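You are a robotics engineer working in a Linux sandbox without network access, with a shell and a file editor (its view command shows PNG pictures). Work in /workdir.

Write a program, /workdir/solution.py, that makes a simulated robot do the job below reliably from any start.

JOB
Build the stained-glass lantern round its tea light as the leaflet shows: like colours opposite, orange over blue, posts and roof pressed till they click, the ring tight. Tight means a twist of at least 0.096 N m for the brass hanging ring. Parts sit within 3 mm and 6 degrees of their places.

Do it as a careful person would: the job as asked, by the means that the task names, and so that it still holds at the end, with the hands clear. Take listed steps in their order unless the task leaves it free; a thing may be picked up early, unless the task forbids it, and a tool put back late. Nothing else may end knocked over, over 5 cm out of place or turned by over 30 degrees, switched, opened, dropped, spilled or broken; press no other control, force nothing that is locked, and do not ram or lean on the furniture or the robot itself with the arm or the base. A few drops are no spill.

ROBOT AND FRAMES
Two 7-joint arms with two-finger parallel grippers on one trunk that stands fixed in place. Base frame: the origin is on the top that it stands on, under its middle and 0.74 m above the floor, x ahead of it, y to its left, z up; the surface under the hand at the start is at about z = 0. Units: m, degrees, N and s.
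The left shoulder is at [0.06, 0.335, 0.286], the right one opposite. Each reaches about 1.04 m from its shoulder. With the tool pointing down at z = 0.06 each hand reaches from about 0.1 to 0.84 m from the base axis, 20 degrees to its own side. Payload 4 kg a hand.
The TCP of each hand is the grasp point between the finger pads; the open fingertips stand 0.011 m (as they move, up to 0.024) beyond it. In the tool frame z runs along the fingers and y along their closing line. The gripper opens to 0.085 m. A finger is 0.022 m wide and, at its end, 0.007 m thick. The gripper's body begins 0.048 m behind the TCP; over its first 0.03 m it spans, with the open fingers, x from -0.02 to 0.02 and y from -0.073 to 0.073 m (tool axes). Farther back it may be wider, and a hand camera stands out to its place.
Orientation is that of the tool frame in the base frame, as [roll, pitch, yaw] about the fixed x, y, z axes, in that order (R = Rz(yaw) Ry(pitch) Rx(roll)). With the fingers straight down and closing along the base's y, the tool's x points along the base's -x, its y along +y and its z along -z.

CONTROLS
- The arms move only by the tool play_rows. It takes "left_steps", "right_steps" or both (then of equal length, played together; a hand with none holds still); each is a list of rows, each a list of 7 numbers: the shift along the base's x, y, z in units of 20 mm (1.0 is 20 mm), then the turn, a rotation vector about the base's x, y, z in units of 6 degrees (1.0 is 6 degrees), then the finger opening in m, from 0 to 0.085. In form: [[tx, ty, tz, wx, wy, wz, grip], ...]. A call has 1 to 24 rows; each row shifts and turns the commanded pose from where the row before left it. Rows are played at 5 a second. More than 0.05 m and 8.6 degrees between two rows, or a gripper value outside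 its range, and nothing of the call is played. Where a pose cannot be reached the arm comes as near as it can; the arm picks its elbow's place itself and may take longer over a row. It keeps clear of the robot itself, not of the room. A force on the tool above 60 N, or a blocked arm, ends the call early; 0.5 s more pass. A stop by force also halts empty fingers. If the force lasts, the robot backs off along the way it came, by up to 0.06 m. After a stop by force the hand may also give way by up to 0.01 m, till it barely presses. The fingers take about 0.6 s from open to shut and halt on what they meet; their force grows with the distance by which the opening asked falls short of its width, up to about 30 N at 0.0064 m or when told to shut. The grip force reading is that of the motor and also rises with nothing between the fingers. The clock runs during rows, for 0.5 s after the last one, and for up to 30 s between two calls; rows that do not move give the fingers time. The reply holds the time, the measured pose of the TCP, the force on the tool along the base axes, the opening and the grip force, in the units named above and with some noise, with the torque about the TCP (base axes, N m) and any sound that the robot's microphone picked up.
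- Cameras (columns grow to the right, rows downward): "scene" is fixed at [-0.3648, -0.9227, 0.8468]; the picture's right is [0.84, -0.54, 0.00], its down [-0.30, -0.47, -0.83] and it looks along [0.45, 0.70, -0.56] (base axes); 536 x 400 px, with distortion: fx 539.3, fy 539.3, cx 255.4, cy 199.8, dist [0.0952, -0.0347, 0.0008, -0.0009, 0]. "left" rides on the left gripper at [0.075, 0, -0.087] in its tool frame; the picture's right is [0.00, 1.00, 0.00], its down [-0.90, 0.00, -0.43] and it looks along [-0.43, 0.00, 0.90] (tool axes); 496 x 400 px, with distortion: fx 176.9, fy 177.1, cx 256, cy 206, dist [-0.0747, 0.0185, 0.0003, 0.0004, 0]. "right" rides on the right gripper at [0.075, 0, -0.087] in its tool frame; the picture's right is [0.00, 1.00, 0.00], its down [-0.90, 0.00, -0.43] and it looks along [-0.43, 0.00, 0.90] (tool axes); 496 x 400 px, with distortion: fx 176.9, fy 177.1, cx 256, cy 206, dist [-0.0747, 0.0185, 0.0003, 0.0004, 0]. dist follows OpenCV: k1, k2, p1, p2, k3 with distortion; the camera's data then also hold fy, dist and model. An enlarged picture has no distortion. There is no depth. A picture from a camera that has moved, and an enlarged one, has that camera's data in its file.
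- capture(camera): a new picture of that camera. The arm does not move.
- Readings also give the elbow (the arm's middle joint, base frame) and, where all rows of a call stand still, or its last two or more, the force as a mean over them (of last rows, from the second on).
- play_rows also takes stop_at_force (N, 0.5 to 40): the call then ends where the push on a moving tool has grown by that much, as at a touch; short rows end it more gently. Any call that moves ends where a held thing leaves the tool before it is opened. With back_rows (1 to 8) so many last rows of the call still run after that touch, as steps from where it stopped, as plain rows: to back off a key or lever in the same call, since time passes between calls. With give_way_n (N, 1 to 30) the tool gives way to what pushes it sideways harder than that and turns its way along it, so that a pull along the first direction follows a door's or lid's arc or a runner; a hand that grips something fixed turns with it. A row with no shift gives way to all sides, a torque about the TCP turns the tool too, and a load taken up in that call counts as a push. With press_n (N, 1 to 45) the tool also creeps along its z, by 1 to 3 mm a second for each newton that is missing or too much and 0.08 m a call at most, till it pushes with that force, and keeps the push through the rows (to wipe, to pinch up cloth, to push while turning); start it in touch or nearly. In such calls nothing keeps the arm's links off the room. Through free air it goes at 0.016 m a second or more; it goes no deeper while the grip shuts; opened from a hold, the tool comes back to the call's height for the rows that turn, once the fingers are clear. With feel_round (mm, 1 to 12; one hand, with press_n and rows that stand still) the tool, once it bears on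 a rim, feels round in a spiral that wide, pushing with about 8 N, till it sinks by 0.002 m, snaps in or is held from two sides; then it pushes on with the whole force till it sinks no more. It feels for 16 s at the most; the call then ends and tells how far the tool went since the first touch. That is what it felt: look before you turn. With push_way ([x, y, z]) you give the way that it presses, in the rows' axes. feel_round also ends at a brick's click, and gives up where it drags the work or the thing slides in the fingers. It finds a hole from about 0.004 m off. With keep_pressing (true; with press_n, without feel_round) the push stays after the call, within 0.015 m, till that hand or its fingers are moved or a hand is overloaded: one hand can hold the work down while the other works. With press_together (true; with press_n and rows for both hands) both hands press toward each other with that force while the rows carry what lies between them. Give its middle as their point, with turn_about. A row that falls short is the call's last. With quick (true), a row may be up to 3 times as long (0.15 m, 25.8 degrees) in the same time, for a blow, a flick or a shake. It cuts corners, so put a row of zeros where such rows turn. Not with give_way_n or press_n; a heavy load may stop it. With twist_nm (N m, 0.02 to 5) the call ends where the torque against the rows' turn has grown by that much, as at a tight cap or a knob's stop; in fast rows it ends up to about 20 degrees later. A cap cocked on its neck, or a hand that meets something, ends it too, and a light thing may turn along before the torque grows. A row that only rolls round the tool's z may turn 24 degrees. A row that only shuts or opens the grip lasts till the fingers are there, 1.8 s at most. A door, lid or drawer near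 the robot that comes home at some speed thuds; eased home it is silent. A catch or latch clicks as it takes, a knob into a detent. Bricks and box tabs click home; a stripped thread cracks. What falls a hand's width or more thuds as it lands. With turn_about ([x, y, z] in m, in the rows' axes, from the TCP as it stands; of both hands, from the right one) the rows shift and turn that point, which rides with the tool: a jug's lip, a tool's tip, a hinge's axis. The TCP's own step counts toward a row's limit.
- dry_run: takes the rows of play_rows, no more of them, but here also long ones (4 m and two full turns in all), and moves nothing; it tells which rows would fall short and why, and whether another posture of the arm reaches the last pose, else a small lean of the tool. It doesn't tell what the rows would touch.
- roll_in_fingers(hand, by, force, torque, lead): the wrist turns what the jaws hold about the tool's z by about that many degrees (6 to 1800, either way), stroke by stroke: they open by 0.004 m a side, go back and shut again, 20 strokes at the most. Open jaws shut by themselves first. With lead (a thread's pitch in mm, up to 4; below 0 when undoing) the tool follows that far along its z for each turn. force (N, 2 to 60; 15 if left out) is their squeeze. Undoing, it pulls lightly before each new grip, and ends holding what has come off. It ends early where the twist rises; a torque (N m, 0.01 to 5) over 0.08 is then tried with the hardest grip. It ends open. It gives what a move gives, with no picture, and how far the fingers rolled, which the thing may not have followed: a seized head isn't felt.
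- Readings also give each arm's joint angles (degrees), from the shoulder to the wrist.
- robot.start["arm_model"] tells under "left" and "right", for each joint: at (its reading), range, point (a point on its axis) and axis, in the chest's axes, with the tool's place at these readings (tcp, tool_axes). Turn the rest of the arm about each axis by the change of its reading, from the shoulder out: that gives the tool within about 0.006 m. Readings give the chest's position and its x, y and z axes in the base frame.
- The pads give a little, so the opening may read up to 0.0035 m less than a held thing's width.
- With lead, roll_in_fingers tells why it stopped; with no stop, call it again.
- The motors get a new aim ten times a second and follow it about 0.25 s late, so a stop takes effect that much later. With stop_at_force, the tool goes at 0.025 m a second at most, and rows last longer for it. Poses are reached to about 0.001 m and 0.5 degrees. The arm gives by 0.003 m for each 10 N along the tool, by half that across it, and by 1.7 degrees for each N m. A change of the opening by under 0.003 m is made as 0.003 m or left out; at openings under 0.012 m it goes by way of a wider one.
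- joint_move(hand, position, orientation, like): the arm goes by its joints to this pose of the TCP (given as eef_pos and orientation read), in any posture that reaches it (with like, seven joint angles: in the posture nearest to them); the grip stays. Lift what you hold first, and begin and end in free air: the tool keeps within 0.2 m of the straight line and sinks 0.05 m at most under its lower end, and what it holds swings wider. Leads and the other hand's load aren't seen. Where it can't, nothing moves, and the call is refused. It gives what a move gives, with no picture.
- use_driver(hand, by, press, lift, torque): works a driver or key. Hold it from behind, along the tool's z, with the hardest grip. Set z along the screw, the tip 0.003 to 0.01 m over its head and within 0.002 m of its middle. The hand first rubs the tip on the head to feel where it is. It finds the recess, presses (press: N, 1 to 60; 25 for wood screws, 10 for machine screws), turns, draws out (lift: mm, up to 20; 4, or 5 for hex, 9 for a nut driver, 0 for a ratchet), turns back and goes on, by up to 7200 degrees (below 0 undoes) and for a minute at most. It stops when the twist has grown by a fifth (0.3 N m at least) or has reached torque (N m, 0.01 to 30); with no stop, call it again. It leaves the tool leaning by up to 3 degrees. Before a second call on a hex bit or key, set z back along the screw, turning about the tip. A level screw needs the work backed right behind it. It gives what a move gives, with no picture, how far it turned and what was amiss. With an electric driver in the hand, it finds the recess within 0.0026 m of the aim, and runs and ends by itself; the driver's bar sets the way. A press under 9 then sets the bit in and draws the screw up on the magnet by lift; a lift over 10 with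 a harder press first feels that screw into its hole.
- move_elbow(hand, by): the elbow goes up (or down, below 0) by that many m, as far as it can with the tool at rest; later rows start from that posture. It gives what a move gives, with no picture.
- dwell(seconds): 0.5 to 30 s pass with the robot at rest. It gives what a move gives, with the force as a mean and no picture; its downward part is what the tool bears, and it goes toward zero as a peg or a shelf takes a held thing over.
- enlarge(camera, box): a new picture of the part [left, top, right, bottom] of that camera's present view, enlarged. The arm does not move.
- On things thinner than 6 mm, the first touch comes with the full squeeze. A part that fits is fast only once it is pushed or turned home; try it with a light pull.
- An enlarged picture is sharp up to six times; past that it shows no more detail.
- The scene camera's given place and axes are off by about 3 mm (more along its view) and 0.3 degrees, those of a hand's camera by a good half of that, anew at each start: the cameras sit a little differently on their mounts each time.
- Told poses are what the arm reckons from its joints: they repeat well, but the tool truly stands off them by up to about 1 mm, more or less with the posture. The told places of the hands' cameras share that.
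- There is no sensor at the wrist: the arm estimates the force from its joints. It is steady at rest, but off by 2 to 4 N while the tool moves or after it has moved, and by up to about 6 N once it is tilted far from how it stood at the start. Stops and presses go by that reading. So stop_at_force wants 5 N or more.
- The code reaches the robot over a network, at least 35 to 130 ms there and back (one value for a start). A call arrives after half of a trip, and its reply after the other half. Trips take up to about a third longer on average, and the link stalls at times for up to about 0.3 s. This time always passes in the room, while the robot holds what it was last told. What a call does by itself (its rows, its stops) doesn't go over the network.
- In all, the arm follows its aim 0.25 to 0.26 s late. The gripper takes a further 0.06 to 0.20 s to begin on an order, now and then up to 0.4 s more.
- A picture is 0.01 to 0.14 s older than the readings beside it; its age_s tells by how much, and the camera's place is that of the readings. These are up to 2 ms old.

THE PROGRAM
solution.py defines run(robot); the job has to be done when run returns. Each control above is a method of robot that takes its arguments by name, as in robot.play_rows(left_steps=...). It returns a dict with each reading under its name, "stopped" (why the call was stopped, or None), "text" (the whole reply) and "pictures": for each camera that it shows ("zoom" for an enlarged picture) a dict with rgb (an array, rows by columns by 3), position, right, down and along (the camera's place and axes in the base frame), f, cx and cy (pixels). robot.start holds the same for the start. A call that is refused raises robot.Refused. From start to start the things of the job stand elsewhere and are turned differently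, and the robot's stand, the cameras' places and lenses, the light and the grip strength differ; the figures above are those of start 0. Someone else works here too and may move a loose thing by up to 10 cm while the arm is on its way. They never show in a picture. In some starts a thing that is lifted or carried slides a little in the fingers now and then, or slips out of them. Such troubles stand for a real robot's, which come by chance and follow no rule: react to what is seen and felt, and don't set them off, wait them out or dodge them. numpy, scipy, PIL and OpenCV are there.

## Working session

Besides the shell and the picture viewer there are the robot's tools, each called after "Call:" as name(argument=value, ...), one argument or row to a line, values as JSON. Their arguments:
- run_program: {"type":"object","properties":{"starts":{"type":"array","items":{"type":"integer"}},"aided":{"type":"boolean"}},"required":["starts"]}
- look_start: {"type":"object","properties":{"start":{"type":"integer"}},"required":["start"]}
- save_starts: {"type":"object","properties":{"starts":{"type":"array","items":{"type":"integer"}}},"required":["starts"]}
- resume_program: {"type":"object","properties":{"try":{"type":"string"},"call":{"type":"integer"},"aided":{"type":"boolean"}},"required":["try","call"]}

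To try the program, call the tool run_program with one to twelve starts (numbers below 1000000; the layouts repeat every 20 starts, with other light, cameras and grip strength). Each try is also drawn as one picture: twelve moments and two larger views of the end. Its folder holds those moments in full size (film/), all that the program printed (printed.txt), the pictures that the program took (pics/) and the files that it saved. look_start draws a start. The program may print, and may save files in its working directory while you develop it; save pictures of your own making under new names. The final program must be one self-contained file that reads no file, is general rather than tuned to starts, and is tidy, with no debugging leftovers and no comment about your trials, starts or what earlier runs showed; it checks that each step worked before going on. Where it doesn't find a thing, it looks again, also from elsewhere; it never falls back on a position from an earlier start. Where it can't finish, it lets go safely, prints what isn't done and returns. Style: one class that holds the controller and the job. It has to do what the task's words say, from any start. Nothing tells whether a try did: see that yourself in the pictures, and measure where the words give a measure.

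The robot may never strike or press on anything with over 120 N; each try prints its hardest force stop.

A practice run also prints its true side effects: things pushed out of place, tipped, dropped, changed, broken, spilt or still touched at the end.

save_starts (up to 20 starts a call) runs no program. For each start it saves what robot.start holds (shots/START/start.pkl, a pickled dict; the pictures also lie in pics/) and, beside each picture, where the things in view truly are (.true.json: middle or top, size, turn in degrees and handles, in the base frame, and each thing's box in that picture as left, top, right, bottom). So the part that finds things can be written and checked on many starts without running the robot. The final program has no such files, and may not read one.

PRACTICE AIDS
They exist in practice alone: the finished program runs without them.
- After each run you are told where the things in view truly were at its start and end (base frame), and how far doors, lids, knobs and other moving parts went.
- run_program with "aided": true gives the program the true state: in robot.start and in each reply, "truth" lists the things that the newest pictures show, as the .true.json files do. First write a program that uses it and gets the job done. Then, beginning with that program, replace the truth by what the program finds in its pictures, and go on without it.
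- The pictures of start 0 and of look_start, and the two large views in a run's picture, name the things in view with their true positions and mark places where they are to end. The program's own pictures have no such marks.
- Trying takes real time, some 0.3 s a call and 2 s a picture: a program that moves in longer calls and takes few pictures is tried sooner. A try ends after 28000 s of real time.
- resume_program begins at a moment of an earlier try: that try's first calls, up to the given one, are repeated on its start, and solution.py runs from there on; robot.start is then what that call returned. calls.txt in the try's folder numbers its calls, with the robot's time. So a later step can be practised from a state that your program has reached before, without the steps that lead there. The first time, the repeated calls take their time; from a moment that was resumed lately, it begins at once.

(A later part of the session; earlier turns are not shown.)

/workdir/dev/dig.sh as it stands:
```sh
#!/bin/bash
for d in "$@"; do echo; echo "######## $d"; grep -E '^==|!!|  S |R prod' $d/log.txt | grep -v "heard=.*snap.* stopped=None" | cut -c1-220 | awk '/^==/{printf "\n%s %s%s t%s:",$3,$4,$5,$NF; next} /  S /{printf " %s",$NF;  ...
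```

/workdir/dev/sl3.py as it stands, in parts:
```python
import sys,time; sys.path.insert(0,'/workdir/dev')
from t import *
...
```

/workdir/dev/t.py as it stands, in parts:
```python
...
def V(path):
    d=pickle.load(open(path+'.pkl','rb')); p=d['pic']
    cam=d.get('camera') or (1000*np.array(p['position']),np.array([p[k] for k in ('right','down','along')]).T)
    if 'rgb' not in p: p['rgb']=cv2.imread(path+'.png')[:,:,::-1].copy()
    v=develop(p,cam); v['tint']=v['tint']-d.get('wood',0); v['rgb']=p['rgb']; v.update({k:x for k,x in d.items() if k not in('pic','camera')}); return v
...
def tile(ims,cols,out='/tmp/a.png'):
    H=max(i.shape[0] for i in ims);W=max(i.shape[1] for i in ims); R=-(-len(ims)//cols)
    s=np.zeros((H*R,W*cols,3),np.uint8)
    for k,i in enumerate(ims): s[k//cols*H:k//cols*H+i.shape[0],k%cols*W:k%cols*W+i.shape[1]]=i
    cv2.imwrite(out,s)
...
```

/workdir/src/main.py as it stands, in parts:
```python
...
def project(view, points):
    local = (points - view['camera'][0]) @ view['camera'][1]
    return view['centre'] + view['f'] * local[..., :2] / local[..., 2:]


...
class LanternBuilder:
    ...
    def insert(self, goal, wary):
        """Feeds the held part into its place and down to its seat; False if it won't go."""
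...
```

Call:
run_program(
  starts=[11,10,9,14,15,16,17,18,19,22,27,28],
  aided=true,
)

```text
start 11: the program ran to its end; ended at 922 s after 712 calls; force stops 0; side effects: none; picture: runs/024_start11/film.png
truly, at the start (base frame, m): white tea light middle [0.32, 0.2, 0.023], turned -90.0 degrees; tall blue pane middle [0.213, 0.065, 0.045], turned 0.0 degrees; grey glazing bar middle [0.213, 0.245, 0.028], turned 0.0 degrees; short orange pane middle [0.213, -0.165, 0.035], turned 0.0 degrees; tall blue pane middle [0.213, 0.11, 0.045], turned 0.0 degrees; grey glazing bar middle [0.213, 0.285, 0.028], turned 0.0 degrees; short orange pane middle [0.213, -0.21, 0.035], turned 0.0 degrees; tall green pane middle [0.213, 0.155, 0.045], turned 0.0 degrees; grey glazing bar middle [0.213, 0.325, 0.028], turned 0.0 degrees; short red pane middle [0.213, -0.255, 0.035], turned 0.0 degrees; tall green pane middle [0.213, 0.2, 0.045], turned 0.0 degrees; grey glazing bar middle [0.213, 0.365, 0.028], turned 0.0 degrees; short red pane middle [0.213, -0.3, 0.035], turned 0.0 degrees; grooved lantern post middle [0.273, -0.365, 0.073], turned -90.0 degrees; grooved lantern post middle [0.273, -0.425, 0.073], turned -90.0 degrees; grooved lantern post middle [0.217, -0.365, 0.073], turned -90.0 degrees
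truly, at the end (base frame, m): white tea light middle [0.23, -0.051, 0.037], turned -90.0 degrees; tall blue pane middle [0.188, -0.05, 0.059], turned 90.0 degrees; grey glazing bar middle [0.272, -0.051, 0.09], turned 89.0 degrees; short orange pane middle [0.188, -0.05, 0.111], turned -90.0 degrees; tall blue pane middle [0.272, -0.05, 0.059], turned 89.0 degrees; grey glazing bar middle [0.188, -0.05, 0.09], turned 89.0 degrees; short orange pane middle [0.272, -0.05, 0.111], turned -90.0 degrees; tall green pane middle [0.231, -0.008, 0.059], turned -1.0 degrees; grey glazing bar middle [0.229, -0.092, 0.09], turned 0.0 degrees; short red pane middle [0.23, -0.092, 0.111], turned 0.0 degrees; tall green pane middle [0.23, -0.092, 0.059], turned -1.0 degrees; grey glazing bar middle [0.23, -0.008, 0.09], turned -1.0 degrees; grooved lantern post middle [0.188, -0.008, 0.077], turned -91.0 degrees; grooved lantern post middle [0.272, -0.092, 0.077], turned -91.0 degrees; grooved lantern post middle [0.188, -0.092, 0.077], turned -91.0 degrees; copper lantern roof middle [0.23, -0.05, 0.158], turned -91.0 degrees
The lantern is built.
t 922.2 calls 712 pictures 172 clicks 5

start 10: the program ran to its end; ended at 999 s after 729 calls; force stops 0; side effects: none; picture: runs/024_start10/film.png
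truly, at the start (base frame, m): white tea light middle [0.32, 0.2, 0.023], turned -90.0 degrees; tall blue pane middle [0.213, 0.065, 0.045], turned 0.0 degrees; grey glazing bar middle [0.213, 0.245, 0.028], turned 0.0 degrees; short orange pane middle [0.213, -0.165, 0.035], turned 0.0 degrees; tall blue pane middle [0.213, 0.11, 0.045], turned 0.0 degrees; grey glazing bar middle [0.213, 0.285, 0.028], turned 0.0 degrees; short orange pane middle [0.213, -0.21, 0.035], turned 0.0 degrees; tall green pane middle [0.213, 0.155, 0.045], turned 0.0 degrees; grey glazing bar middle [0.213, 0.325, 0.028], turned 0.0 degrees; short red pane middle [0.213, -0.255, 0.035], turned 0.0 degrees; tall green pane middle [0.213, 0.2, 0.045], turned 0.0 degrees; grey glazing bar middle [0.213, 0.365, 0.028], turned 0.0 degrees; short red pane middle [0.213, -0.3, 0.035], turned 0.0 degrees; grooved lantern post middle [0.273, -0.365, 0.073], turned -90.0 degrees; grooved lantern post middle [0.273, -0.425, 0.073], turned -90.0 degrees; grooved lantern post middle [0.217, -0.365, 0.073], turned -90.0 degrees
truly, at the end (base frame, m): white tea light middle [0.229, -0.05, 0.037], turned -90.0 degrees; tall blue pane middle [0.188, -0.05, 0.059], turned 90.0 degrees; grey glazing bar middle [0.272, -0.05, 0.09], turned 90.0 degrees; short orange pane middle [0.188, -0.049, 0.111], turned -90.0 degrees; tall blue pane middle [0.271, -0.05, 0.059], turned 90.0 degrees; grey glazing bar middle [0.188, -0.05, 0.09], turned 90.0 degrees; short orange pane middle [0.272, -0.049, 0.111], turned -90.0 degrees; tall green pane middle [0.229, -0.007, 0.059], turned 0.0 degrees; grey glazing bar middle [0.229, -0.092, 0.09], turned 0.0 degrees; short red pane middle [0.23, -0.092, 0.111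], turned 0.0 degrees; tall green pane middle [0.23, -0.092, 0.059], turned 0.0 degrees; grey glazing bar middle [0.23, -0.008, 0.09], turned 0.0 degrees; short red pane middle [0.23, -0.008, 0.111], turned 0.0 degrees; grooved lantern post middle [0.272, -0.008, 0.077], turned -91.0 degrees; grooved lantern post middle [0.188, -0.008, 0.077], turned -90.0 degrees; grooved lantern post middle [0.272, -0.092, 0.077], turned -91.0 degrees
The lantern is built.
t 998.6 calls 729 pictures 178 clicks 5

start 9: the program ran to its end; ended at 1075 s after 789 calls; force stops 0; side effects: none; picture: runs/024_start9/film.png
truly, at the start (base frame, m): white tea light middle [0.32, 0.2, 0.023], turned -90.0 degrees; tall blue pane middle [0.213, 0.065, 0.045], turned 0.0 degrees; grey glazing bar middle [0.213, 0.245, 0.028], turned 0.0 degrees; short orange pane middle [0.213, -0.165, 0.035], turned 0.0 degrees; tall blue pane middle [0.213, 0.11, 0.045], turned 0.0 degrees; grey glazing bar middle [0.213, 0.285, 0.028], turned 0.0 degrees; short orange pane middle [0.213, -0.21, 0.035], turned 0.0 degrees; tall green pane middle [0.213, 0.155, 0.045], turned 0.0 degrees; grey glazing bar middle [0.213, 0.325, 0.028], turned 0.0 degrees; short red pane middle [0.213, -0.255, 0.035], turned 0.0 degrees; tall green pane middle [0.213, 0.2, 0.045], turned 0.0 degrees; grey glazing bar middle [0.213, 0.365, 0.028], turned 0.0 degrees; short red pane middle [0.213, -0.3, 0.035], turned 0.0 degrees; grooved lantern post middle [0.273, -0.365, 0.073], turned -90.0 degrees; grooved lantern post middle [0.273, -0.425, 0.073], turned -90.0 degrees; grooved lantern post middle [0.217, -0.365, 0.073], turned -90.0 degrees
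truly, at the end (base frame, m): white tea light middle [0.231, -0.05, 0.037], turned -90.0 degrees; tall blue pane middle [0.188, -0.05, 0.059], turned 89.0 degrees; grey glazing bar middle [0.272, -0.051, 0.09], turned 90.0 degrees; short orange pane middle [0.272, -0.051, 0.111], turned -90.0 degrees; tall blue pane middle [0.272, -0.05, 0.059], turned 89.0 degrees; grey glazing bar middle [0.188, -0.05, 0.09], turned 89.0 degrees; short orange pane middle [0.188, -0.05, 0.111], turned -91.0 degrees; tall green pane middle [0.23, -0.008, 0.059], turned -1.0 degrees; grey glazing bar middle [0.229, -0.092, 0.09], turned -1.0 degrees; short red pane middle [0.229, -0.092, 0.111], turned -1.0 degrees; tall green pane middle [0.229, -0.092, 0.059], turned -1.0 degrees; grey glazing bar middle [0.23, -0.008, 0.09], turned 0.0 degrees; short red pane middle [0.231, -0.008, 0.111], turned -1.0 degrees; grooved lantern post middle [0.272, -0.008, 0.077], turned -90.0 degrees; grooved lantern post middle [0.188, -0.008, 0.077], turned -90.0 degrees; grooved lantern post middle [0.272, -0.092, 0.077], turned -90.0 degrees
The lantern is built.
t 1075.2 calls 789 pictures 189 clicks 5

start 14: the program ran to its end; ended at 893 s after 710 calls; force stops 0; side effects: none; picture: runs/024_start14/film.png
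truly, at the start (base frame, m): white tea light middle [0.32, 0.2, 0.023], turned -90.0 degrees; tall blue pane middle [0.213, 0.065, 0.045], turned 0.0 degrees; grey glazing bar middle [0.213, 0.245, 0.028], turned 0.0 degrees; short orange pane middle [0.213, -0.165, 0.035], turned 0.0 degrees; tall blue pane middle [0.213, 0.11, 0.045], turned 0.0 degrees; grey glazing bar middle [0.213, 0.285, 0.028], turned 0.0 degrees; short orange pane middle [0.213, -0.21, 0.035], turned 0.0 degrees; tall green pane middle [0.213, 0.155, 0.045], turned 0.0 degrees; grey glazing bar middle [0.213, 0.325, 0.028], turned 0.0 degrees; short red pane middle [0.213, -0.255, 0.035], turned 0.0 degrees; tall green pane middle [0.213, 0.2, 0.045], turned 0.0 degrees; grey glazing bar middle [0.213, 0.365, 0.028], turned 0.0 degrees; short red pane middle [0.213, -0.3, 0.035], turned 0.0 degrees; grooved lantern post middle [0.273, -0.365, 0.073], turned -90.0 degrees; grooved lantern post middle [0.273, -0.425, 0.073], turned -90.0 degrees; grooved lantern post middle [0.217, -0.365, 0.073], turned -90.0 degrees
truly, at the end (base frame, m): white tea light middle [0.23, -0.05, 0.037], turned -90.0 degrees; tall blue pane middle [0.189, -0.049, 0.059], turned 90.0 degrees; grey glazing bar middle [0.273, -0.05, 0.09], turned 90.0 degrees; short orange pane middle [0.188, -0.05, 0.111], turned -90.0 degrees; tall blue pane middle [0.273, -0.05, 0.059], turned 90.0 degrees; grey glazing bar middle [0.188, -0.049, 0.09], turned 90.0 degrees; short orange pane middle [0.273, -0.05, 0.111], turned -90.0 degrees; tall green pane middle [0.231, -0.008, 0.059], turned 0.0 degrees; grey glazing bar middle [0.23, -0.091, 0.09], turned 0.0 degrees; short red pane middle [0.231, -0.091, 0.111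], turned 0.0 degrees; tall green pane middle [0.23, -0.092, 0.059], turned 0.0 degrees; grey glazing bar middle [0.23, -0.007, 0.09], turned 0.0 degrees; short red pane middle [0.23, -0.007, 0.111], turned 0.0 degrees; grooved lantern post middle [0.273, -0.008, 0.077], turned -91.0 degrees; grooved lantern post middle [0.189, -0.008, 0.077], turned -91.0 degrees; grooved lantern post middle [0.272, -0.092, 0.077], turned -91.0 degrees
The lantern is built.
t 892.8 calls 710 pictures 169 clicks 5

start 15: the program ran to its end; ended at 953 s after 700 calls; force stops 0; side effects: none; picture: runs/024_start15/film.png
truly, at the start (base frame, m): white tea light middle [0.32, 0.2, 0.023], turned -90.0 degrees; tall blue pane middle [0.213, 0.065, 0.045], turned 0.0 degrees; grey glazing bar middle [0.213, 0.245, 0.028], turned 0.0 degrees; short orange pane middle [0.213, -0.165, 0.035], turned 0.0 degrees; tall blue pane middle [0.213, 0.11, 0.045], turned 0.0 degrees; grey glazing bar middle [0.213, 0.285, 0.028], turned 0.0 degrees; short orange pane middle [0.213, -0.21, 0.035], turned 0.0 degrees; tall green pane middle [0.213, 0.155, 0.045], turned 0.0 degrees; grey glazing bar middle [0.213, 0.325, 0.028], turned 0.0 degrees; short red pane middle [0.213, -0.255, 0.035], turned 0.0 degrees; tall green pane middle [0.213, 0.2, 0.045], turned 0.0 degrees; grey glazing bar middle [0.213, 0.365, 0.028], turned 0.0 degrees; short red pane middle [0.213, -0.3, 0.035], turned 0.0 degrees; grooved lantern post middle [0.273, -0.365, 0.073], turned -90.0 degrees; grooved lantern post middle [0.273, -0.425, 0.073], turned -90.0 degrees; grooved lantern post middle [0.217, -0.365, 0.073], turned -90.0 degrees
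truly, at the end (base frame, m): white tea light middle [0.23, -0.05, 0.037], turned -90.0 degrees; tall blue pane middle [0.188, -0.05, 0.059], turned 89.0 degrees; grey glazing bar middle [0.272, -0.051, 0.09], turned 89.0 degrees; short orange pane middle [0.188, -0.05, 0.111], turned -91.0 degrees; tall blue pane middle [0.272, -0.05, 0.059], turned 89.0 degrees; grey glazing bar middle [0.188, -0.05, 0.09], turned 89.0 degrees; short orange pane middle [0.272, -0.05, 0.111], turned -90.0 degrees; tall green pane middle [0.231, -0.008, 0.059], turned 0.0 degrees; grey glazing bar middle [0.23, -0.092, 0.09], turned 0.0 degrees; short red pane middle [0.23, -0.092, 0.111], turned -1.0 degrees; tall green pane middle [0.229, -0.092, 0.059], turned -1.0 degrees; grey glazing bar middle [0.231, -0.008, 0.09], turned 0.0 degrees; short red pane middle [0.231, -0.008, 0.111], turned 0.0 degrees; grooved lantern post middle [0.272, -0.008, 0.077], turned -91.0 degrees; grooved lantern post middle [0.188, -0.008, 0.077], turned -90.0 degrees; grooved lantern post middle [0.272, -0.092, 0.077], turned -90.0 degrees
The lantern is built.
t 952.6 calls 700 pictures 172 clicks 5

start 16: the program ran to its end; ended at 1091 s after 780 calls; force stops 0; side effects: none; picture: runs/024_start16/film.png
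truly, at the start (base frame, m): white tea light middle [0.32, 0.2, 0.023], turned -90.0 degrees; tall blue pane middle [0.213, 0.065, 0.045], turned 0.0 degrees; grey glazing bar middle [0.213, 0.245, 0.028], turned 0.0 degrees; short orange pane middle [0.213, -0.165, 0.035], turned 0.0 degrees; tall blue pane middle [0.213, 0.11, 0.045], turned 0.0 degrees; grey glazing bar middle [0.213, 0.285, 0.028], turned 0.0 degrees; short orange pane middle [0.213, -0.21, 0.035], turned 0.0 degrees; tall green pane middle [0.213, 0.155, 0.045], turned 0.0 degrees; grey glazing bar middle [0.213, 0.325, 0.028], turned 0.0 degrees; short red pane middle [0.213, -0.255, 0.035], turned 0.0 degrees; tall green pane middle [0.213, 0.2, 0.045], turned 0.0 degrees; grey glazing bar middle [0.213, 0.365, 0.028], turned 0.0 degrees; short red pane middle [0.213, -0.3, 0.035], turned 0.0 degrees; grooved lantern post middle [0.273, -0.365, 0.073], turned -90.0 degrees; grooved lantern post middle [0.273, -0.425, 0.073], turned -90.0 degrees; grooved lantern post middle [0.217, -0.365, 0.073], turned -90.0 degrees
truly, at the end (base frame, m): white tea light middle [0.23, -0.05, 0.037], turned -89.0 degrees; tall blue pane middle [0.188, -0.05, 0.059], turned 90.0 degrees; grey glazing bar middle [0.272, -0.049, 0.09], turned 90.0 degrees; short orange pane middle [0.187, -0.049, 0.111], turned -90.0 degrees; tall blue pane middle [0.272, -0.049, 0.059], turned 90.0 degrees; grey glazing bar middle [0.188, -0.05, 0.09], turned 90.0 degrees; short orange pane middle [0.272, -0.049, 0.111], turned -90.0 degrees; tall green pane middle [0.23, -0.008, 0.059], turned 0.0 degrees; grey glazing bar middle [0.229, -0.091, 0.09], turned 0.0 degrees; short red pane middle [0.229, -0.091, 0.111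], turned 0.0 degrees; tall green pane middle [0.229, -0.092, 0.059], turned 0.0 degrees; grey glazing bar middle [0.229, -0.007, 0.09], turned 0.0 degrees; grooved lantern post middle [0.188, -0.007, 0.077], turned -90.0 degrees; grooved lantern post middle [0.272, -0.091, 0.077], turned -90.0 degrees; grooved lantern post middle [0.188, -0.091, 0.077], turned -90.0 degrees; copper lantern roof middle [0.23, -0.049, 0.158], turned -90.0 degrees
Stopped: no ring could be found and picked up.
Not done: ring.
t 1091.3 calls 780 pictures 176 clicks 5

start 17: the program ran to its end; ended at 925 s after 686 calls; force stops 0; side effects: none; picture: runs/024_start17/film.png
truly, at the start (base frame, m): white tea light middle [0.32, 0.2, 0.023], turned -90.0 degrees; tall blue pane middle [0.213, 0.065, 0.045], turned 0.0 degrees; grey glazing bar middle [0.213, 0.245, 0.028], turned 0.0 degrees; short orange pane middle [0.213, -0.165, 0.035], turned 0.0 degrees; tall blue pane middle [0.213, 0.11, 0.045], turned 0.0 degrees; grey glazing bar middle [0.213, 0.285, 0.028], turned 0.0 degrees; short orange pane middle [0.213, -0.21, 0.035], turned 0.0 degrees; tall green pane middle [0.213, 0.155, 0.045], turned 0.0 degrees; grey glazing bar middle [0.213, 0.325, 0.028], turned 0.0 degrees; short red pane middle [0.213, -0.255, 0.035], turned 0.0 degrees; tall green pane middle [0.213, 0.2, 0.045], turned 0.0 degrees; grey glazing bar middle [0.213, 0.365, 0.028], turned 0.0 degrees; short red pane middle [0.213, -0.3, 0.035], turned 0.0 degrees; grooved lantern post middle [0.273, -0.365, 0.073], turned -90.0 degrees; grooved lantern post middle [0.273, -0.425, 0.073], turned -90.0 degrees; grooved lantern post middle [0.217, -0.365, 0.073], turned -90.0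 degrees
truly, at the end (base frame, m): white tea light middle [0.231, -0.051, 0.037], turned -91.0 degrees; tall blue pane middle [0.188, -0.05, 0.059], turned 90.0 degrees; grey glazing bar middle [0.272, -0.05, 0.09], turned 90.0 degrees; short orange pane middle [0.188, -0.05, 0.111], turned -90.0 degrees; tall blue pane middle [0.272, -0.051, 0.059], turned 90.0 degrees; grey glazing bar middle [0.188, -0.05, 0.09], turned 90.0 degrees; short orange pane middle [0.272, -0.05, 0.111], turned -90.0 degrees; tall green pane middle [0.23, -0.008, 0.059], turned 0.0 degrees; grey glazing bar middle [0.229, -0.092, 0.09], turned 0.0 degrees; short red pane middle [0.23, -0.092, 0.111], turned 0.0 degrees; tall green pane middle [0.23, -0.092, 0.059], turned 0.0 degrees; grey glazing bar middle [0.23, -0.008, 0.09], turned 0.0 degrees; grooved lantern post middle [0.188, -0.008, 0.077], turned -91.0 degrees; grooved lantern post middle [0.272, -0.092, 0.077], turned -90.0 degrees; grooved lantern post middle [0.188, -0.092, 0.077], turned -91.0 degrees; copper lantern roof middle [0.23, -0.05, 0.158], turned -90.0 degrees
The lantern is built.
t 924.6 calls 686 pictures 170 clicks 5

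start 18: the program ran to its end; ended at 818 s after 552 calls; force stops 0; side effects: none; picture: runs/024_start18/film.png
truly, at the start (base frame, m): white tea light middle [0.32, 0.2, 0.023], turned -90.0 degrees; tall blue pane middle [0.213, 0.065, 0.045], turned 0.0 degrees; grey glazing bar middle [0.213, 0.245, 0.028], turned 0.0 degrees; short orange pane middle [0.213, -0.165, 0.035], turned 0.0 degrees; tall blue pane middle [0.213, 0.11, 0.045], turned 0.0 degrees; grey glazing bar middle [0.213, 0.285, 0.028], turned 0.0 degrees; short orange pane middle [0.213, -0.21, 0.035], turned 0.0 degrees; tall green pane middle [0.213, 0.155, 0.045], turned 0.0 degrees; grey glazing bar middle [0.213, 0.325, 0.028], turned 0.0 degrees; short red pane middle [0.213, -0.255, 0.035], turned 0.0 degrees; tall green pane middle [0.213, 0.2, 0.045], turned 0.0 degrees; grey glazing bar middle [0.213, 0.365, 0.028], turned 0.0 degrees; short red pane middle [0.213, -0.3, 0.035], turned 0.0 degrees; grooved lantern post middle [0.273, -0.365, 0.073], turned -90.0 degrees; grooved lantern post middle [0.273, -0.425, 0.073], turned -90.0 degrees; grooved lantern post middle [0.217, -0.365, 0.073], turned -90.0 degrees
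truly, at the end (base frame, m): white tea light middle [0.23, -0.048, 0.041], turned -90.0 degrees; tall blue pane middle [0.213, 0.065, 0.045], turned 0.0 degrees; grey glazing bar middle [0.213, 0.245, 0.028], turned 0.0 degrees; short orange pane middle [0.213, -0.165, 0.035], turned 0.0 degrees; tall blue pane middle [0.213, 0.11, 0.045], turned 0.0 degrees; grey glazing bar middle [0.213, 0.285, 0.028], turned 0.0 degrees; short orange pane middle [0.213, -0.21, 0.035], turned 0.0 degrees; tall green pane middle [0.213, 0.155, 0.045], turned 0.0 degrees; grey glazing bar middle [0.213, 0.325, 0.028], turned 0.0 degrees; short red pane middle [0.213, -0.255, 0.035], turned 0.0 degrees; tall green pane middle [0.213, 0.2, 0.045], turned 0.0 degrees; grey glazing bar middle [0.213, 0.365, 0.028], turned 0.0 degrees; short red pane middle [0.213, -0.3, 0.035], turned 0.0 degrees; grooved lantern post middle [0.268, -0.004, 0.084], turned -88.0 degrees; grooved lantern post middle [0.188, -0.092, 0.078], turned -90.0 degrees; grooved lantern post middle [0.184, -0.008, 0.078], turned 92.0 degrees
Stopped: the post is not to be seen in its place.
Not done: post, blue pane, blue pane, green pane, green pane, glazing bar, glazing bar, glazing bar, glazing bar, orange pane, orange pane, red pane, red pane, roof, ring.
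t 818.3 calls 552 pictures 118 clicks 3

start 19: the program ran to its end; ended at 890 s after 713 calls; force stops 0; side effects: none; picture: runs/024_start19/film.png
truly, at the start (base frame, m): white tea light middle [0.32, 0.2, 0.023], turned -90.0 degrees; tall blue pane middle [0.213, 0.065, 0.045], turned 0.0 degrees; grey glazing bar middle [0.213, 0.245, 0.028], turned 0.0 degrees; short orange pane middle [0.213, -0.165, 0.035], turned 0.0 degrees; tall blue pane middle [0.213, 0.11, 0.045], turned 0.0 degrees; grey glazing bar middle [0.213, 0.285, 0.028], turned 0.0 degrees; short orange pane middle [0.213, -0.21, 0.035], turned 0.0 degrees; tall green pane middle [0.213, 0.155, 0.045], turned 0.0 degrees; grey glazing bar middle [0.213, 0.325, 0.028], turned 0.0 degrees; short red pane middle [0.213, -0.255, 0.035], turned 0.0 degrees; tall green pane middle [0.213, 0.2, 0.045], turned 0.0 degrees; grey glazing bar middle [0.213, 0.365, 0.028], turned 0.0 degrees; short red pane middle [0.213, -0.3, 0.035], turned 0.0 degrees; grooved lantern post middle [0.273, -0.365, 0.073], turned -90.0 degrees; grooved lantern post middle [0.273, -0.425, 0.073], turned -90.0 degrees; grooved lantern post middle [0.217, -0.365, 0.073], turned -90.0 degrees
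truly, at the end (base frame, m): white tea light middle [0.23, -0.05, 0.037], turned -91.0 degrees; tall blue pane middle [0.188, -0.049, 0.059], turned 89.0 degrees; grey glazing bar middle [0.272, -0.05, 0.09], turned 89.0 degrees; short orange pane middle [0.188, -0.05, 0.111], turned -91.0 degrees; tall blue pane middle [0.272, -0.051, 0.059], turned 89.0 degrees; grey glazing bar middle [0.188, -0.05, 0.09], turned 89.0 degrees; short orange pane middle [0.272, -0.05, 0.111], turned -91.0 degrees; tall green pane middle [0.23, -0.008, 0.059], turned -1.0 degrees; grey glazing bar middle [0.229, -0.092, 0.09], turned -1.0 degrees; short red pane middle [0.229, -0.092, 0.111], turned -1.0 degrees; tall green pane middle [0.229, -0.092, 0.059], turned 0.0 degrees; grey glazing bar middle [0.23, -0.008, 0.09], turned -1.0 degrees; short red pane middle [0.23, -0.008, 0.111], turned -1.0 degrees; grooved lantern post middle [0.272, -0.008, 0.077], turned -91.0 degrees; grooved lantern post middle [0.188, -0.008, 0.077], turned -90.0 degrees; grooved lantern post middle [0.272, -0.092, 0.077], turned -90.0 degrees
The lantern is built.
t 889.8 calls 713 pictures 170 clicks 5

start 22: the program ran to its end; ended at 605 s after 511 calls; force stops 0; side effects: none; picture: runs/024_start22/film.png
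truly, at the start (base frame, m): white tea light middle [0.32, 0.2, 0.023], turned -90.0 degrees; tall blue pane middle [0.213, 0.065, 0.045], turned 0.0 degrees; grey glazing bar middle [0.213, 0.245, 0.028], turned 0.0 degrees; short orange pane middle [0.213, -0.165, 0.035], turned 0.0 degrees; tall blue pane middle [0.213, 0.11, 0.045], turned 0.0 degrees; grey glazing bar middle [0.213, 0.285, 0.028], turned 0.0 degrees; short orange pane middle [0.213, -0.21, 0.035], turned 0.0 degrees; tall green pane middle [0.213, 0.155, 0.045], turned 0.0 degrees; grey glazing bar middle [0.213, 0.325, 0.028], turned 0.0 degrees; short red pane middle [0.213, -0.255, 0.035], turned 0.0 degrees; tall green pane middle [0.213, 0.2, 0.045], turned 0.0 degrees; grey glazing bar middle [0.213, 0.365, 0.028], turned 0.0 degrees; short red pane middle [0.213, -0.3, 0.035], turned 0.0 degrees; grooved lantern post middle [0.273, -0.365, 0.073], turned -90.0 degrees; grooved lantern post middle [0.273, -0.425, 0.073], turned -90.0 degrees; grooved lantern post middle [0.217, -0.365, 0.073], turned -90.0 degrees
truly, at the end (base frame, m): white tea light middle [0.234, -0.049, 0.044], turned -92.0 degrees; tall blue pane middle [0.213, 0.065, 0.045], turned 0.0 degrees; grey glazing bar middle [0.213, 0.245, 0.028], turned 0.0 degrees; short orange pane middle [0.213, -0.165, 0.035], turned 0.0 degrees; tall blue pane middle [0.213, 0.11, 0.045], turned 0.0 degrees; grey glazing bar middle [0.213, 0.285, 0.028], turned 0.0 degrees; short orange pane middle [0.213, -0.21, 0.035], turned 0.0 degrees; tall green pane middle [0.213, 0.155, 0.045], turned 0.0 degrees; grey glazing bar middle [0.213, 0.325, 0.028], turned 0.0 degrees; short red pane middle [0.213, -0.255, 0.035], turned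 0.0 degrees; tall green pane middle [0.213, 0.2, 0.045], turned 0.0 degrees; grey glazing bar middle [0.213, 0.365, 0.028], turned 0.0 degrees; short red pane middle [0.213, -0.3, 0.035], turned 0.0 degrees; grooved lantern post middle [0.276, -0.008, 0.084], turned -91.0 degrees; grooved lantern post middle [0.361, 0.223, 0.023], turned 178.0 degrees; grooved lantern post middle [0.192, -0.006, 0.084], turned -90.0 degrees
Stopped: a catch has come open.
Not done: post, post, blue pane, blue pane, green pane, green pane, glazing bar, glazing bar, glazing bar, glazing bar, orange pane, orange pane, red pane, red pane, roof, ring.
t 605.4 calls 511 pictures 92 clicks 2

start 27: the program ran to its end; ended at 1008 s after 805 calls; force stops 0; side effects: none; picture: runs/024_start27/film.png
truly, at the start (base frame, m): white tea light middle [0.32, 0.2, 0.023], turned -90.0 degrees; tall blue pane middle [0.213, 0.065, 0.045], turned 0.0 degrees; grey glazing bar middle [0.213, 0.245, 0.028], turned 0.0 degrees; short orange pane middle [0.213, -0.165, 0.035], turned 0.0 degrees; tall blue pane middle [0.213, 0.11, 0.045], turned 0.0 degrees; grey glazing bar middle [0.213, 0.285, 0.028], turned 0.0 degrees; short orange pane middle [0.213, -0.21, 0.035], turned 0.0 degrees; tall green pane middle [0.213, 0.155, 0.045], turned 0.0 degrees; grey glazing bar middle [0.213, 0.325, 0.028], turned 0.0 degrees; short red pane middle [0.213, -0.255, 0.035], turned 0.0 degrees; tall green pane middle [0.213, 0.2, 0.045], turned 0.0 degrees; grey glazing bar middle [0.213, 0.365, 0.028], turned 0.0 degrees; short red pane middle [0.213, -0.3, 0.035], turned 0.0 degrees; grooved lantern post middle [0.273, -0.365, 0.073], turned -90.0 degrees; grooved lantern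 post middle [0.273, -0.425, 0.073], turned -90.0 degrees; grooved lantern post middle [0.217, -0.365, 0.073], turned -90.0 degrees
truly, at the end (base frame, m): white tea light middle [0.23, -0.05, 0.037], turned -91.0 degrees; tall blue pane middle [0.188, -0.05, 0.059], turned 90.0 degrees; grey glazing bar middle [0.272, -0.051, 0.09], turned 90.0 degrees; short orange pane middle [0.188, -0.05, 0.111], turned -91.0 degrees; tall blue pane middle [0.272, -0.051, 0.059], turned 89.0 degrees; grey glazing bar middle [0.188, -0.05, 0.09], turned 89.0 degrees; short orange pane middle [0.272, -0.051, 0.111], turned -90.0 degrees; tall green pane middle [0.23, -0.007, 0.059], turned 0.0 degrees; grey glazing bar middle [0.23, -0.092, 0.09], turned 0.0 degrees; short red pane middle [0.23, -0.092, 0.111], turned -1.0 degrees; tall green pane middle [0.23, -0.092, 0.059], turned 0.0 degrees; grey glazing bar middle [0.231, -0.008, 0.09], turned 0.0 degrees; short red pane middle [0.23, -0.008, 0.111], turned 0.0 degrees; grooved lantern post middle [0.272, -0.008, 0.077], turned -91.0 degrees; grooved lantern post middle [0.188, -0.008, 0.077], turned -90.0 degrees; grooved lantern post middle [0.272, -0.092, 0.077], turned -90.0 degrees
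The lantern is built.
t 1008.3 calls 805 pictures 179 clicks 5

start 28: the program ran to its end; ended at 1054 s after 765 calls; force stops 0; side effects: none; picture: runs/024_start28/film.png
truly, at the start (base frame, m): white tea light middle [0.32, 0.2, 0.023], turned -90.0 degrees; tall blue pane middle [0.213, 0.065, 0.045], turned 0.0 degrees; grey glazing bar middle [0.213, 0.245, 0.028], turned 0.0 degrees; short orange pane middle [0.213, -0.165, 0.035], turned 0.0 degrees; tall blue pane middle [0.213, 0.11, 0.045], turned 0.0 degrees; grey glazing bar middle [0.213, 0.285, 0.028], turned 0.0 degrees; short orange pane middle [0.213, -0.21, 0.035], turned 0.0 degrees; tall green pane middle [0.213, 0.155, 0.045], turned 0.0 degrees; grey glazing bar middle [0.213, 0.325, 0.028], turned 0.0 degrees; short red pane middle [0.213, -0.255, 0.035], turned 0.0 degrees; tall green pane middle [0.213, 0.2, 0.045], turned 0.0 degrees; grey glazing bar middle [0.213, 0.365, 0.028], turned 0.0 degrees; short red pane middle [0.213, -0.3, 0.035], turned 0.0 degrees; grooved lantern post middle [0.273, -0.365, 0.073], turned -90.0 degrees; grooved lantern post middle [0.273, -0.425, 0.073], turned -90.0 degrees; grooved lantern post middle [0.217, -0.365, 0.073], turned -90.0 degrees
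truly, at the end (base frame, m): white tea light middle [0.23, -0.05, 0.037], turned -90.0 degrees; tall blue pane middle [0.188, -0.05, 0.059], turned 90.0 degrees; grey glazing bar middle [0.272, -0.05, 0.09], turned 89.0 degrees; short orange pane middle [0.188, -0.05, 0.111], turned -91.0 degrees; tall blue pane middle [0.272, -0.051, 0.059], turned 89.0 degrees; grey glazing bar middle [0.188, -0.05, 0.09], turned 89.0 degrees; short orange pane middle [0.272, -0.05, 0.111], turned -91.0 degrees; tall green pane middle [0.23, -0.008, 0.059], turned -1.0 degrees; grey glazing bar middle [0.23, -0.092, 0.09], turned -1.0 degrees; short red pane middle [0.229, -0.092, 0.111], turned -1.0 degrees; tall green pane middle [0.229, -0.092, 0.059], turned 0.0 degrees; grey glazing bar middle [0.23, -0.008, 0.09], turned -1.0 degrees; short red pane middle [0.23, -0.008, 0.111], turned -1.0 degrees; grooved lantern post middle [0.272, -0.008, 0.077], turned -90.0 degrees; grooved lantern post middle [0.188, -0.008, 0.077], turned -90.0 degrees; grooved lantern post middle [0.272, -0.092, 0.077], turned -90.0 degrees
The lantern is built.
t 1053.5 calls 765 pictures 185 clicks 5
```

```bash
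cd /workdir; dev/dig.sh runs/024_start18 runs/024_start22 | cut -c1-200
```

```text
######## runs/024_start18

     R prod 28.900000000000006
     R prod 28.699999999999996
0 tealight t53.2:
     !! #38 step 0 inspect -> None
     !! #40 step 0 inspect -> None -0.1 0.1
1 post(42, t103.1: 0.5 2.4
2 post(42, t143.3:
     !! #115 t159.6 step 2 mount_part/place/sight/travel heard=None clicks=1 stopped=stopped in row 4 (right hand): the held thing left the tool; the commanded pose is now the measured one
     !! #115 step 2 sight -> False 0.2 2.3
3 post(-42, t197.5:
     !! #150 step 3 inspect -> None
     !! #175 step 3 retrieve -> False
     !! #186 step 3 inspect -> None -0.3 2.8
4 post(-42, t356.2:
     !! #264 step 4 retrieve -> False
     !! #275 step 4 inspect -> None 0.5 4.1 4.3 4.3 4.4 4.4
     !! #323 step 4 insert -> False -0.6 -0.3 4.3 4.3 4.2 4.4 4.3
     !! #348 step 4 insert -> False -0.6 0.0 4.5 4.3 4.5 4.2 4.5
     !! #369 step 4 insert -> False -0.8
     !! #384 step 4 inspect -> None
     !! #398 t616.8 step 4 mount_part/fetch/retrieve/grab heard=None clicks=3 stopped=stopped in row 10 (right hand): the arm was blocked (hand on the other arm); the commanded pose is now the measure
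     !! #434 step 4 insert -> False 0.1 -0.4 4.6 4.7 4.4 4.8 4.4
     !! #457 step 4 insert -> False 0.3 0.4 4.5 4.6 4.6 4.5 4.8
     !! #480 step 4 insert -> False 0.0
     !! #496 step 4 inspect -> None
     !! #498 step 4 inspect -> None
     !! #509 t765.9 step 4 mount_part/fetch/retrieve/grab heard=None clicks=3 stopped=stopped in row 7 (left hand): the held thing left the tool; the commanded pose is now the measured one
     !! #511 step 4 grab -> False
     !! #511 step 4 retrieve -> False
     !! #527 t796.7 step 4 mount_part/place/sight/travel heard=pop clicks=2 stopped=None
     !! #530 step 4 slide 2.1 0.5 -0.0
     !! #550 step 4 in_place -> False
Stopped: the post is not to be seen in its place.
Not done: post, blue pane, blue pane, green pane, green pane, glazing bar, glazing bar, glazing bar, glazing bar, orange pane, orange pane, red pane, red pane, roof, ring.
t 818.3 calls 552 pictures 118 clicks 3

######## runs/024_start22

     R prod 29.0
     R prod 29.1
0 tealight t55.3: -0.6 0.2
1 post(42, t85.8: 0.5 2.1
2 post(42, t127.4: 0.3 2.1
3 post(-42, t164.9:
     !! #136 step 3 insert -> False 0.3
     !! #140 t190.6 step 3 mount_part/place/sight/travel heard=pop clicks=1 stopped=None
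     !! #141 step 3 sight -> False 1.7
     !! #146 step 3 sight -> False 1.2
     R prod 134.20000000000002
     R prod 133.9 3.3 3.2 10.1 9.8
     !! #228 step 3 insert -> False 0.1 10.0 9.6 9.4
     !! #260 step 3 insert -> False 0.2 9.7 9.6 9.9 9.8 9.6
     !! #318 step 3 insert -> False 0.2
     R prod 134.0
     !! #342 step 3 inspect -> None
     !! #344 step 3 inspect -> None
     !! #367 t453.4 step 3 mount_part/fetch/retrieve/lay_down/set_grip heard=thud clicks=2 stopped=None
     !! #368 step 3 retrieve -> False
     !! #386 t487.7 step 3 mount_part/fetch/pick/take_up heard=pop clicks=1 stopped=None
     !! #390 step 3 slide 19.0 1.6 1.5 7.5 7.6 7.7 7.7 7.6
     !! #415 step 3 insert -> False 0.3 1.4 7.4 7.5 7.6 7.7 7.6
     !! #440 step 3 insert -> False 0.7 1.7 0.8 0.9
     !! #476 t570.4 step 3 mount_part/reseat_posts/prod/press heard=pop clicks=1 stopped=None
     R prod 140.0
     R prod 140.0
     R prod 112.5
Stopped: a catch has come open.
Not done: post, post, blue pane, blue pane, green pane, green pane, glazing bar, glazing bar, glazing bar, glazing bar, orange pane, orange pane, red pane, red pane, roof, ring.
t 605.4 calls 511 pictures 92 clicks 2
```

```bash
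cd /workdir; awk '/^== step 18/,0' runs/024_start16/log.txt | cut -c1-240 | sed 's/Ez.*//' | head -60
```

```text
== step 18 ring (0, 0, True) call 638 t 808.4
    #639 t811.9 fetch/find/use/park r n14 tcp [ 359.7 -320.5  309.6]  F[0.1, 1.5, -0.1] Tz 0.32 op 45.6 J [ -60   43 -112  105   40   94  124] 
    #640 t815.4 fetch/find/inspect/travel l n15 tcp [317.4 279.5 239.4]  F[-0.6, 0.6, -0.9] Tz 0.02 op 44.8 J [-66  24 -99 120  26  66  46] 
  M p142_18_inspect q=0.48 at [319.41 278.83  14.4 ] yaw 90.0 change [-1.02 -1.23  0.    0.    0.   -0.13]
    #642 t821.6 fetch/find/inspect l n24 tcp [319.7 279.3 119.3]  F[-0.9, 1.2, -0.7] Tz 0.29 op 44.8 J [-40  30 -69 133  43  44  31] 
    #643 t823.4 fetch/find/inspect l n6 tcp [320.2 279.3  94.5]  F[0.4, 2.3, -0.5] Tz 0.21 op 44.8 J [-35  33 -63 135  49  40  26] 
  M p143_18_inspect q=0.54 at [319.39 279.12  14.4 ] yaw 90.5 change [0.29 0.01 0.   0.   0.   0.51]
    #645 t824.3 fetch/pick/close_on l n1 tcp [320.3 279.4  94.6]  F[-0.2, 1.8, 0.1] Tz 0.21 op 44.8 J [-35  32 -62 135  48  40  25] 
    #646 t826.9 fetch/pick/close_on l n10 tcp [318.7 279.5  46.2]  F[-1.6, 3.1, -0.7] Tz 0.17 op 44.8 J [-24  37 -49 138  63  31  12] 
    #647 t827.6 fetch/pick/close_on l n1 tcp [319.3 279.1  43.3]  F[-0.9, 1.5, -1.3] Tz 0.18 op 44.8 J [-24  38 -48 138  64  30  11] 
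    #648 t828.8 fetch/pick/close_on/set_grip l n1 tcp [319.1 279.1  43.2]  F[-0.1, 1.3, -1.4] Tz 0.15 op 20.8 J [-24  38 -48 138  65  30  12] 
  M p144_18_check_hold q=0.48 at [319.17 278.72  14.4 ] yaw 90.3 change [-0.4  -0.02  0.    0.    0.    0.  ]
    #650 t830.3 fetch/pick/take_up l n6 tcp [320.1 279.3  66.1] foot [320.22 278.92  37.3 ] rot [-0.16 -0.16 90.3 ] F[-0.8, 2.2, -1.7] Tz -0.13 op 4.5 J [-29  35 -54 137  57  34  19] 
  !! #650 t830.3 step 18 mount_part/fetch/pick/take_up heard=None clicks=5 stopped=stopped in row 6 (left hand): the held thing left the tool; the commanded pose is now the measured one
  !! #650 step 18 take_up -> False
    #651 t831.4 fetch/pick/let_go/set_grip l n1 tcp [320.2 279.2  65.9]  F[-1.0, 2.0, -1.2] Tz -0.1 op 44.8 J [-29  35 -54 137  57  34  19] 
    #652 t833.2 fetch/pick/let_go l n6 tcp [320.  279.6 114. ]  F[-0.4, 0.6, -1.7] Tz -0.17 op 44.8 J [-40  30 -67 134  43  42  31] 
  !! #652 step 18 pick -> False
    #653 t837.9 fetch/survey/travel l n21 tcp [362.3 219.4 288.9]  F[-1.1, 2.5, -3.6] Tz 0.2 op 30.1 J [-28  55 -96  87  32 107 112] 
    #655 t840.4 fetch/survey/use/park l n9 tcp [359.4 319.6 309.6]  F[-1.0, 0.7, -0.5] Tz 0.19 op 30.1 J [ -58   46 -114  105   42   96  120] 
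    #656 t842.3 fetch/survey/travel r n7 tcp [ 359.7 -220.4  287.3]  F[-0.7, 0.7, 0.5] Tz 0.37 op 30.4 J [-28  50 -89  88  28 103 118] 
    #658 t844.8 fetch/find/use/park r n9 tcp [ 359.6 -320.2  310.7]  F[-0.3, 2.2, 0.0] Tz 0.19 op 30.4 J [ -61   42 -111  105   39   92  126] 
    #659 t847.2 fetch/find/inspect/travel l n9 tcp [318.6 278.8 239.4]  F[-0.4, 1.8, -0.8] Tz 0.17 op 44.8 J [ -62   32 -103  120   34   71   79] 
  M p147_18_inspect q=0.39 at [320.24 277.95  14.4 ] yaw 90.8 change [ 0.62 -1.31  0.    0.    0.   45.61]
    #661 t853.3 fetch/find/inspect l n24 tcp [321.2 278.1 119.3]  F[-1.3, 0.6, -1.7] Tz 0.25 op 44.8 J [-40  29 -67 133  41  43  40] 
    #662 t855.1 fetch/find/inspect l n6 tcp [321.4 278.3  93.8]  F[-0.9, 2.5, -0.1] Tz 0.15 op 44.8 J [-33  31 -58 134  45  38  29] 
  M p148_18_inspect q=0.03 at [320.1  275.06  14.4 ] yaw 90.1 change [-2.89  0.19  0.    0.    0.   -0.76]
  !! #663 step 18 inspect -> None
    #664 t860.2 fetch/survey/travel l n22 tcp [302.4 150.  309.6]  F[-0.2, 1.5, -1.4] Tz 0.2 op 30.1 J [-20  49 -96  91  25 100 103] 
    #666 t862.5 fetch/survey/use/park l n8 tcp [360.1 319.9 310.3]  F[-2.2, 0.7, -0.2] Tz 0.11 op 30.1 J [ -56   50 -117  105   43   99  116] 
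    #667 t864.6 fetch/survey/travel r n8 tcp [ 299.6 -150.3  307. ]  F[0.0, 1.7, 0.1] Tz 0.37 op 30.4 J [-21  43 -88  92  20  97 111] 
    #669 t866.9 fetch/find/use/park r n8 tcp [ 359.9 -320.   310.4]  F[-0.6, -0.2, 0.7] Tz 0.07 op 30.4 J [ -61   42 -111  105   38   92  126] 
    #670 t869.2 fetch/find/inspect/travel l n9 tcp [275.  195.6 238.3]  F[0.1, 1.7, -1.7] Tz 0.29 op 44.8 J [ -46   27 -102  121   28   68   66] 
  M p151_18_inspect q=0.43 at [275.54 194.89  14.4 ] yaw 81.9 change [ 0.36 -0.33  0.    0.    0.   36.76]
    #672 t875.5 fetch/find/inspect l n24 tcp [274.6 194.8 118.1]  F[-0.9, 1.7, -0.3] Tz 0.17 op 44.8 J [-17  26 -64 135  37  40  30] 
    #673 t877.3 fetch/find/inspect l n6 tcp [275.1 194.9  93.3]  F[-0.2, 0.9, 1.7] Tz 0.34 op 44.8 J [-10  27 -55 137  42  34  20] 
  M p152_18_inspect q=0.53 at [276.24 195.23  14.4 ] yaw 82.8 change [ 0.43 -0.64  0.    0.    0.    0.91]
    #675 t878.2 fetch/pick/close_on l n1 tcp [276.3 195.   94.6]  F[0.4, 0.4, -0.9] Tz 0.25 op 44.8 J [-10  27 -55 137  42  34  20] 
    #676 t880.6 fetch/pick/close_on l n10 tcp [275.8 194.9  60.4]  F[-0.9, 2.4, 0.6] Tz 0.11 op 44.8 J [ -1  31 -44 139  52  27  10] 
  !! #676 step 18 close_on -> False
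    #677 t881.3 fetch/pick/let_go/set_grip l n1 tcp [275.8 195.   60.4]  F[-1.1, 1.9, 0.0] Tz 0.12 op 44.8 J [ -1  31 -44 139  52  27  10] 
    #678 t883.1 fetch/pick/let_go l n6 tcp [275.7 195.8 108.1]  F[0.4, 1.1, -0.2] Tz 0.09 op 44.8 J [-13  25 -58 136  38  36  23] 
  !! #678 step 18 pick -> False
    #679 t887.9 fetch/survey/travel l n21 tcp [332.2 329.4 309.2]  F[-0.8, 1.7, -3.6] Tz 0.23 op 30.1 J [ -46   54 -102   93   31  112  121] 
    #681 t889.9 fetch/survey/use/park l n7 tcp [359.9 319.8 310.4]  F[-1.3, 1.2, 0.5] Tz 0.15 op 30.1 J [ -59   45 -113  105   41   95  122] 
    #682 t891.9 fetch/survey/travel r n7 tcp [ 329.6 -330.1  308.2]  F[-0.3, 1.2, -0.3] Tz 0.31 op 30.4 J [-48  48 -96  94  28 108 128] 
    #684 t894.0 fetch/find/use/park r n7 tcp [ 359.5 -319.9  310.1]  F[-0.3, -0.3, -1.3] Tz -0.09 op 30.4 J [ -61   41 -111  105   38   92  126] 
    #685 t896.5 fetch/find/inspect/travel l n10 tcp [273.6 194.9 238.5]  F[0.8, 2.6, -0.1] Tz 0.2 op 44.8 J [ -52   18 -100  121   21   63   70] 
  M p155_18_inspect q=0.45 at [275.7 194.7  14.4] yaw 82.2 change [ 1.39 -1.35  0.    0.    0.   30.07]
    #687 t903.1 fetch/find/inspect l n24 tcp [275.7 195.1 118.5]  F[0.3, 0.8, -0.5] Tz 0.28 op 44.8 J [-14  23 -58 135  33  38  34] 
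    #688 t904.9 fetch/find/inspect l n6 tcp [276.1 194.5  93.6]  F[-0.7, 1.7, -1.1] Tz 0.1 op 44.8 J [ -6  25 -49 137  39  32  23] 
  M p156_18_inspect q=0.53 at [276.16 195.39  14.4 ] yaw 82.9 change [ 0.75 -0.36  0.    0.    0.    0.69]
    #690 t906.0 fetch/pick/close_on l n1 tcp [276.8 195.7  93.6]  F[-1.3, 1.5, -0.4] Tz 0.01 op 44.8 J [ -7  25 -50 137  38  32  24] 
    #691 t908.4 fetch/pick/close_on l n10 tcp [276.8 195.5  60.4]  F[-1.5, 3.0, -0.5] Tz 0.2 op 44.8 J [  2  30 -39 139  48  25  15] 
  !! #691 step 18 close_on -> False
    #692 t909.2 fetch/pick/let_go/set_grip l n1 tcp [276.6 195.6  60.5]  F[-1.7, 2.7, -1.0] Tz 0.21 op 44.8 J [  2  30 -39 139  48  24  15] 
    #693 t910.9 fetch/pick/let_go l n6 tcp [276.8 195.4 108.4]  F[-0.3, 3.1, -1.0] Tz 0.01 op 44.8 J [-11  23 -53 136  34  34  28] 
  !! #693 step 18 pick -> False
    #694 t916.2 fetch/survey/travel l n21 tcp [382.3 109.2 328.2]  F[-1.7, 2.7, -1.7] Tz 0.15 op 30.1 J [ -7  44 -73  70  21 106 119] 
    #696 t918.6 fetch/survey/use/park l n9 tcp [359.5 319.9 310.5]  F[-0.5, 0.9, -0.9] Tz 0.19 op 30.1 J [ -68   31 -104  105   30   84  139] 
```

View /workdir/runs/024_start16/film.png

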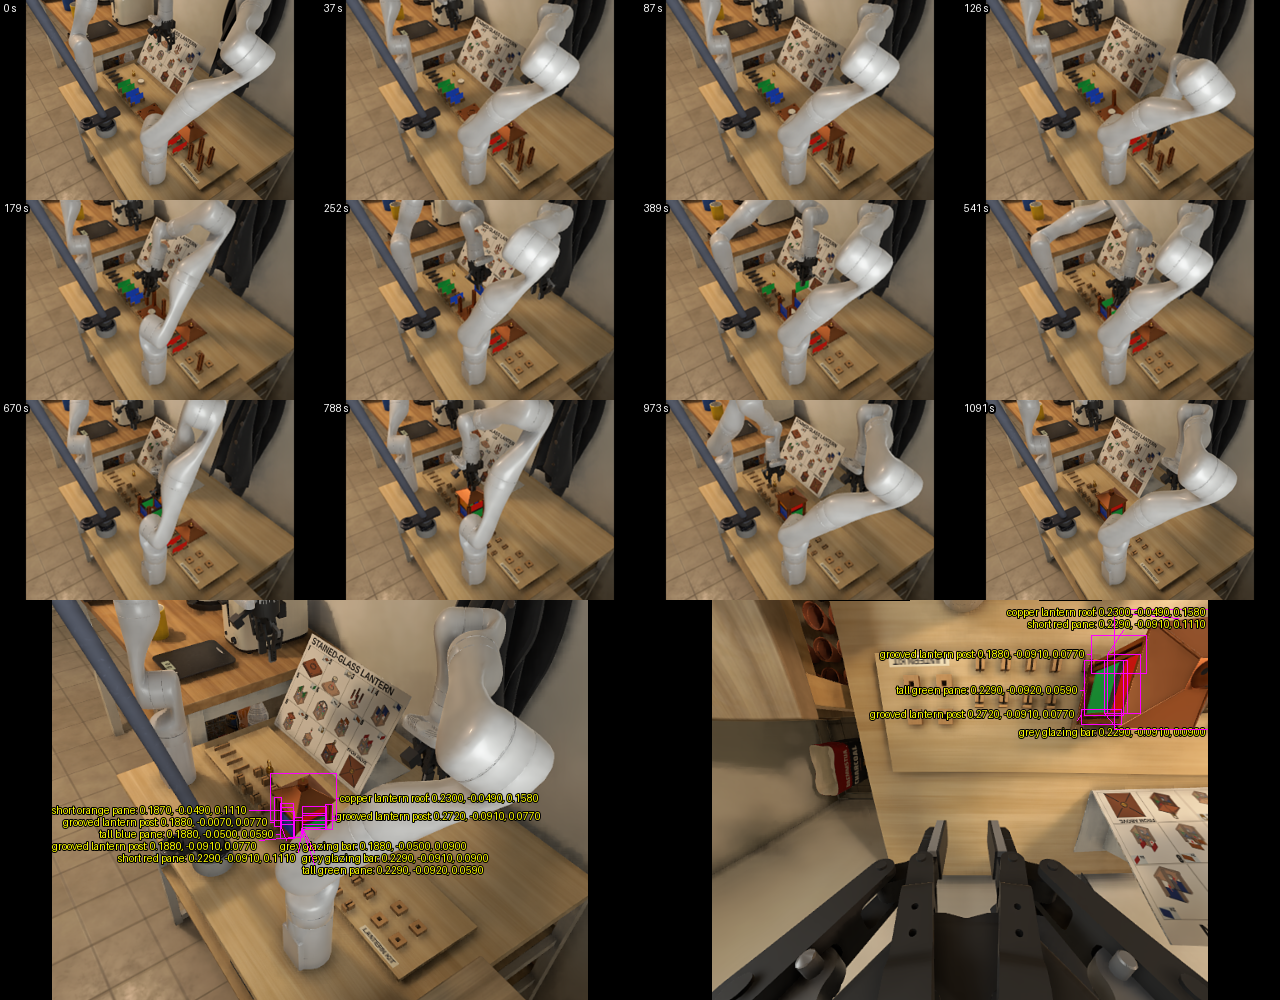

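```bash
cd /workdir; cat > /tmp/v.py <<'EOF'
import sys; sys.path.insert(0,'/workdir/dev')
from t import *
run=sys.argv[1]; ims=[]
for n in sys.argv[2:]:
    g=glob.glob(f'{run}/p{int(n):03d}_*.png')[0]; im=cv2.imread(g); im=(255*(im/255.)**0.8).astype(np.uint8)
    v=V(g[:-4])
    if 'found' in v:
        for a,b in project(v,v['found'][0]+v['edges']@v['found'][1].T):
            m=(a+b)/2; cv2.line(im,tuple((a*16).astype(int)),tuple((m*16).astype(int)),(255,255,0),1,cv2.LINE_AA,4)
    cv2.putText(im,g.split('/')[-1][:-4],(2,14),0,0.5,(0,0,0),3); cv2.putText(im,g.split('/')[-1][:-4],(2,14),0,0.5,(255,255,255),1)
    ims.append(im)
tile(ims,3)
EOF
cp /tmp/v.py dev/v.py; python3 dev/v.py runs/024_start16 143 144 147 148 151 152
```

```text
(no output)
```

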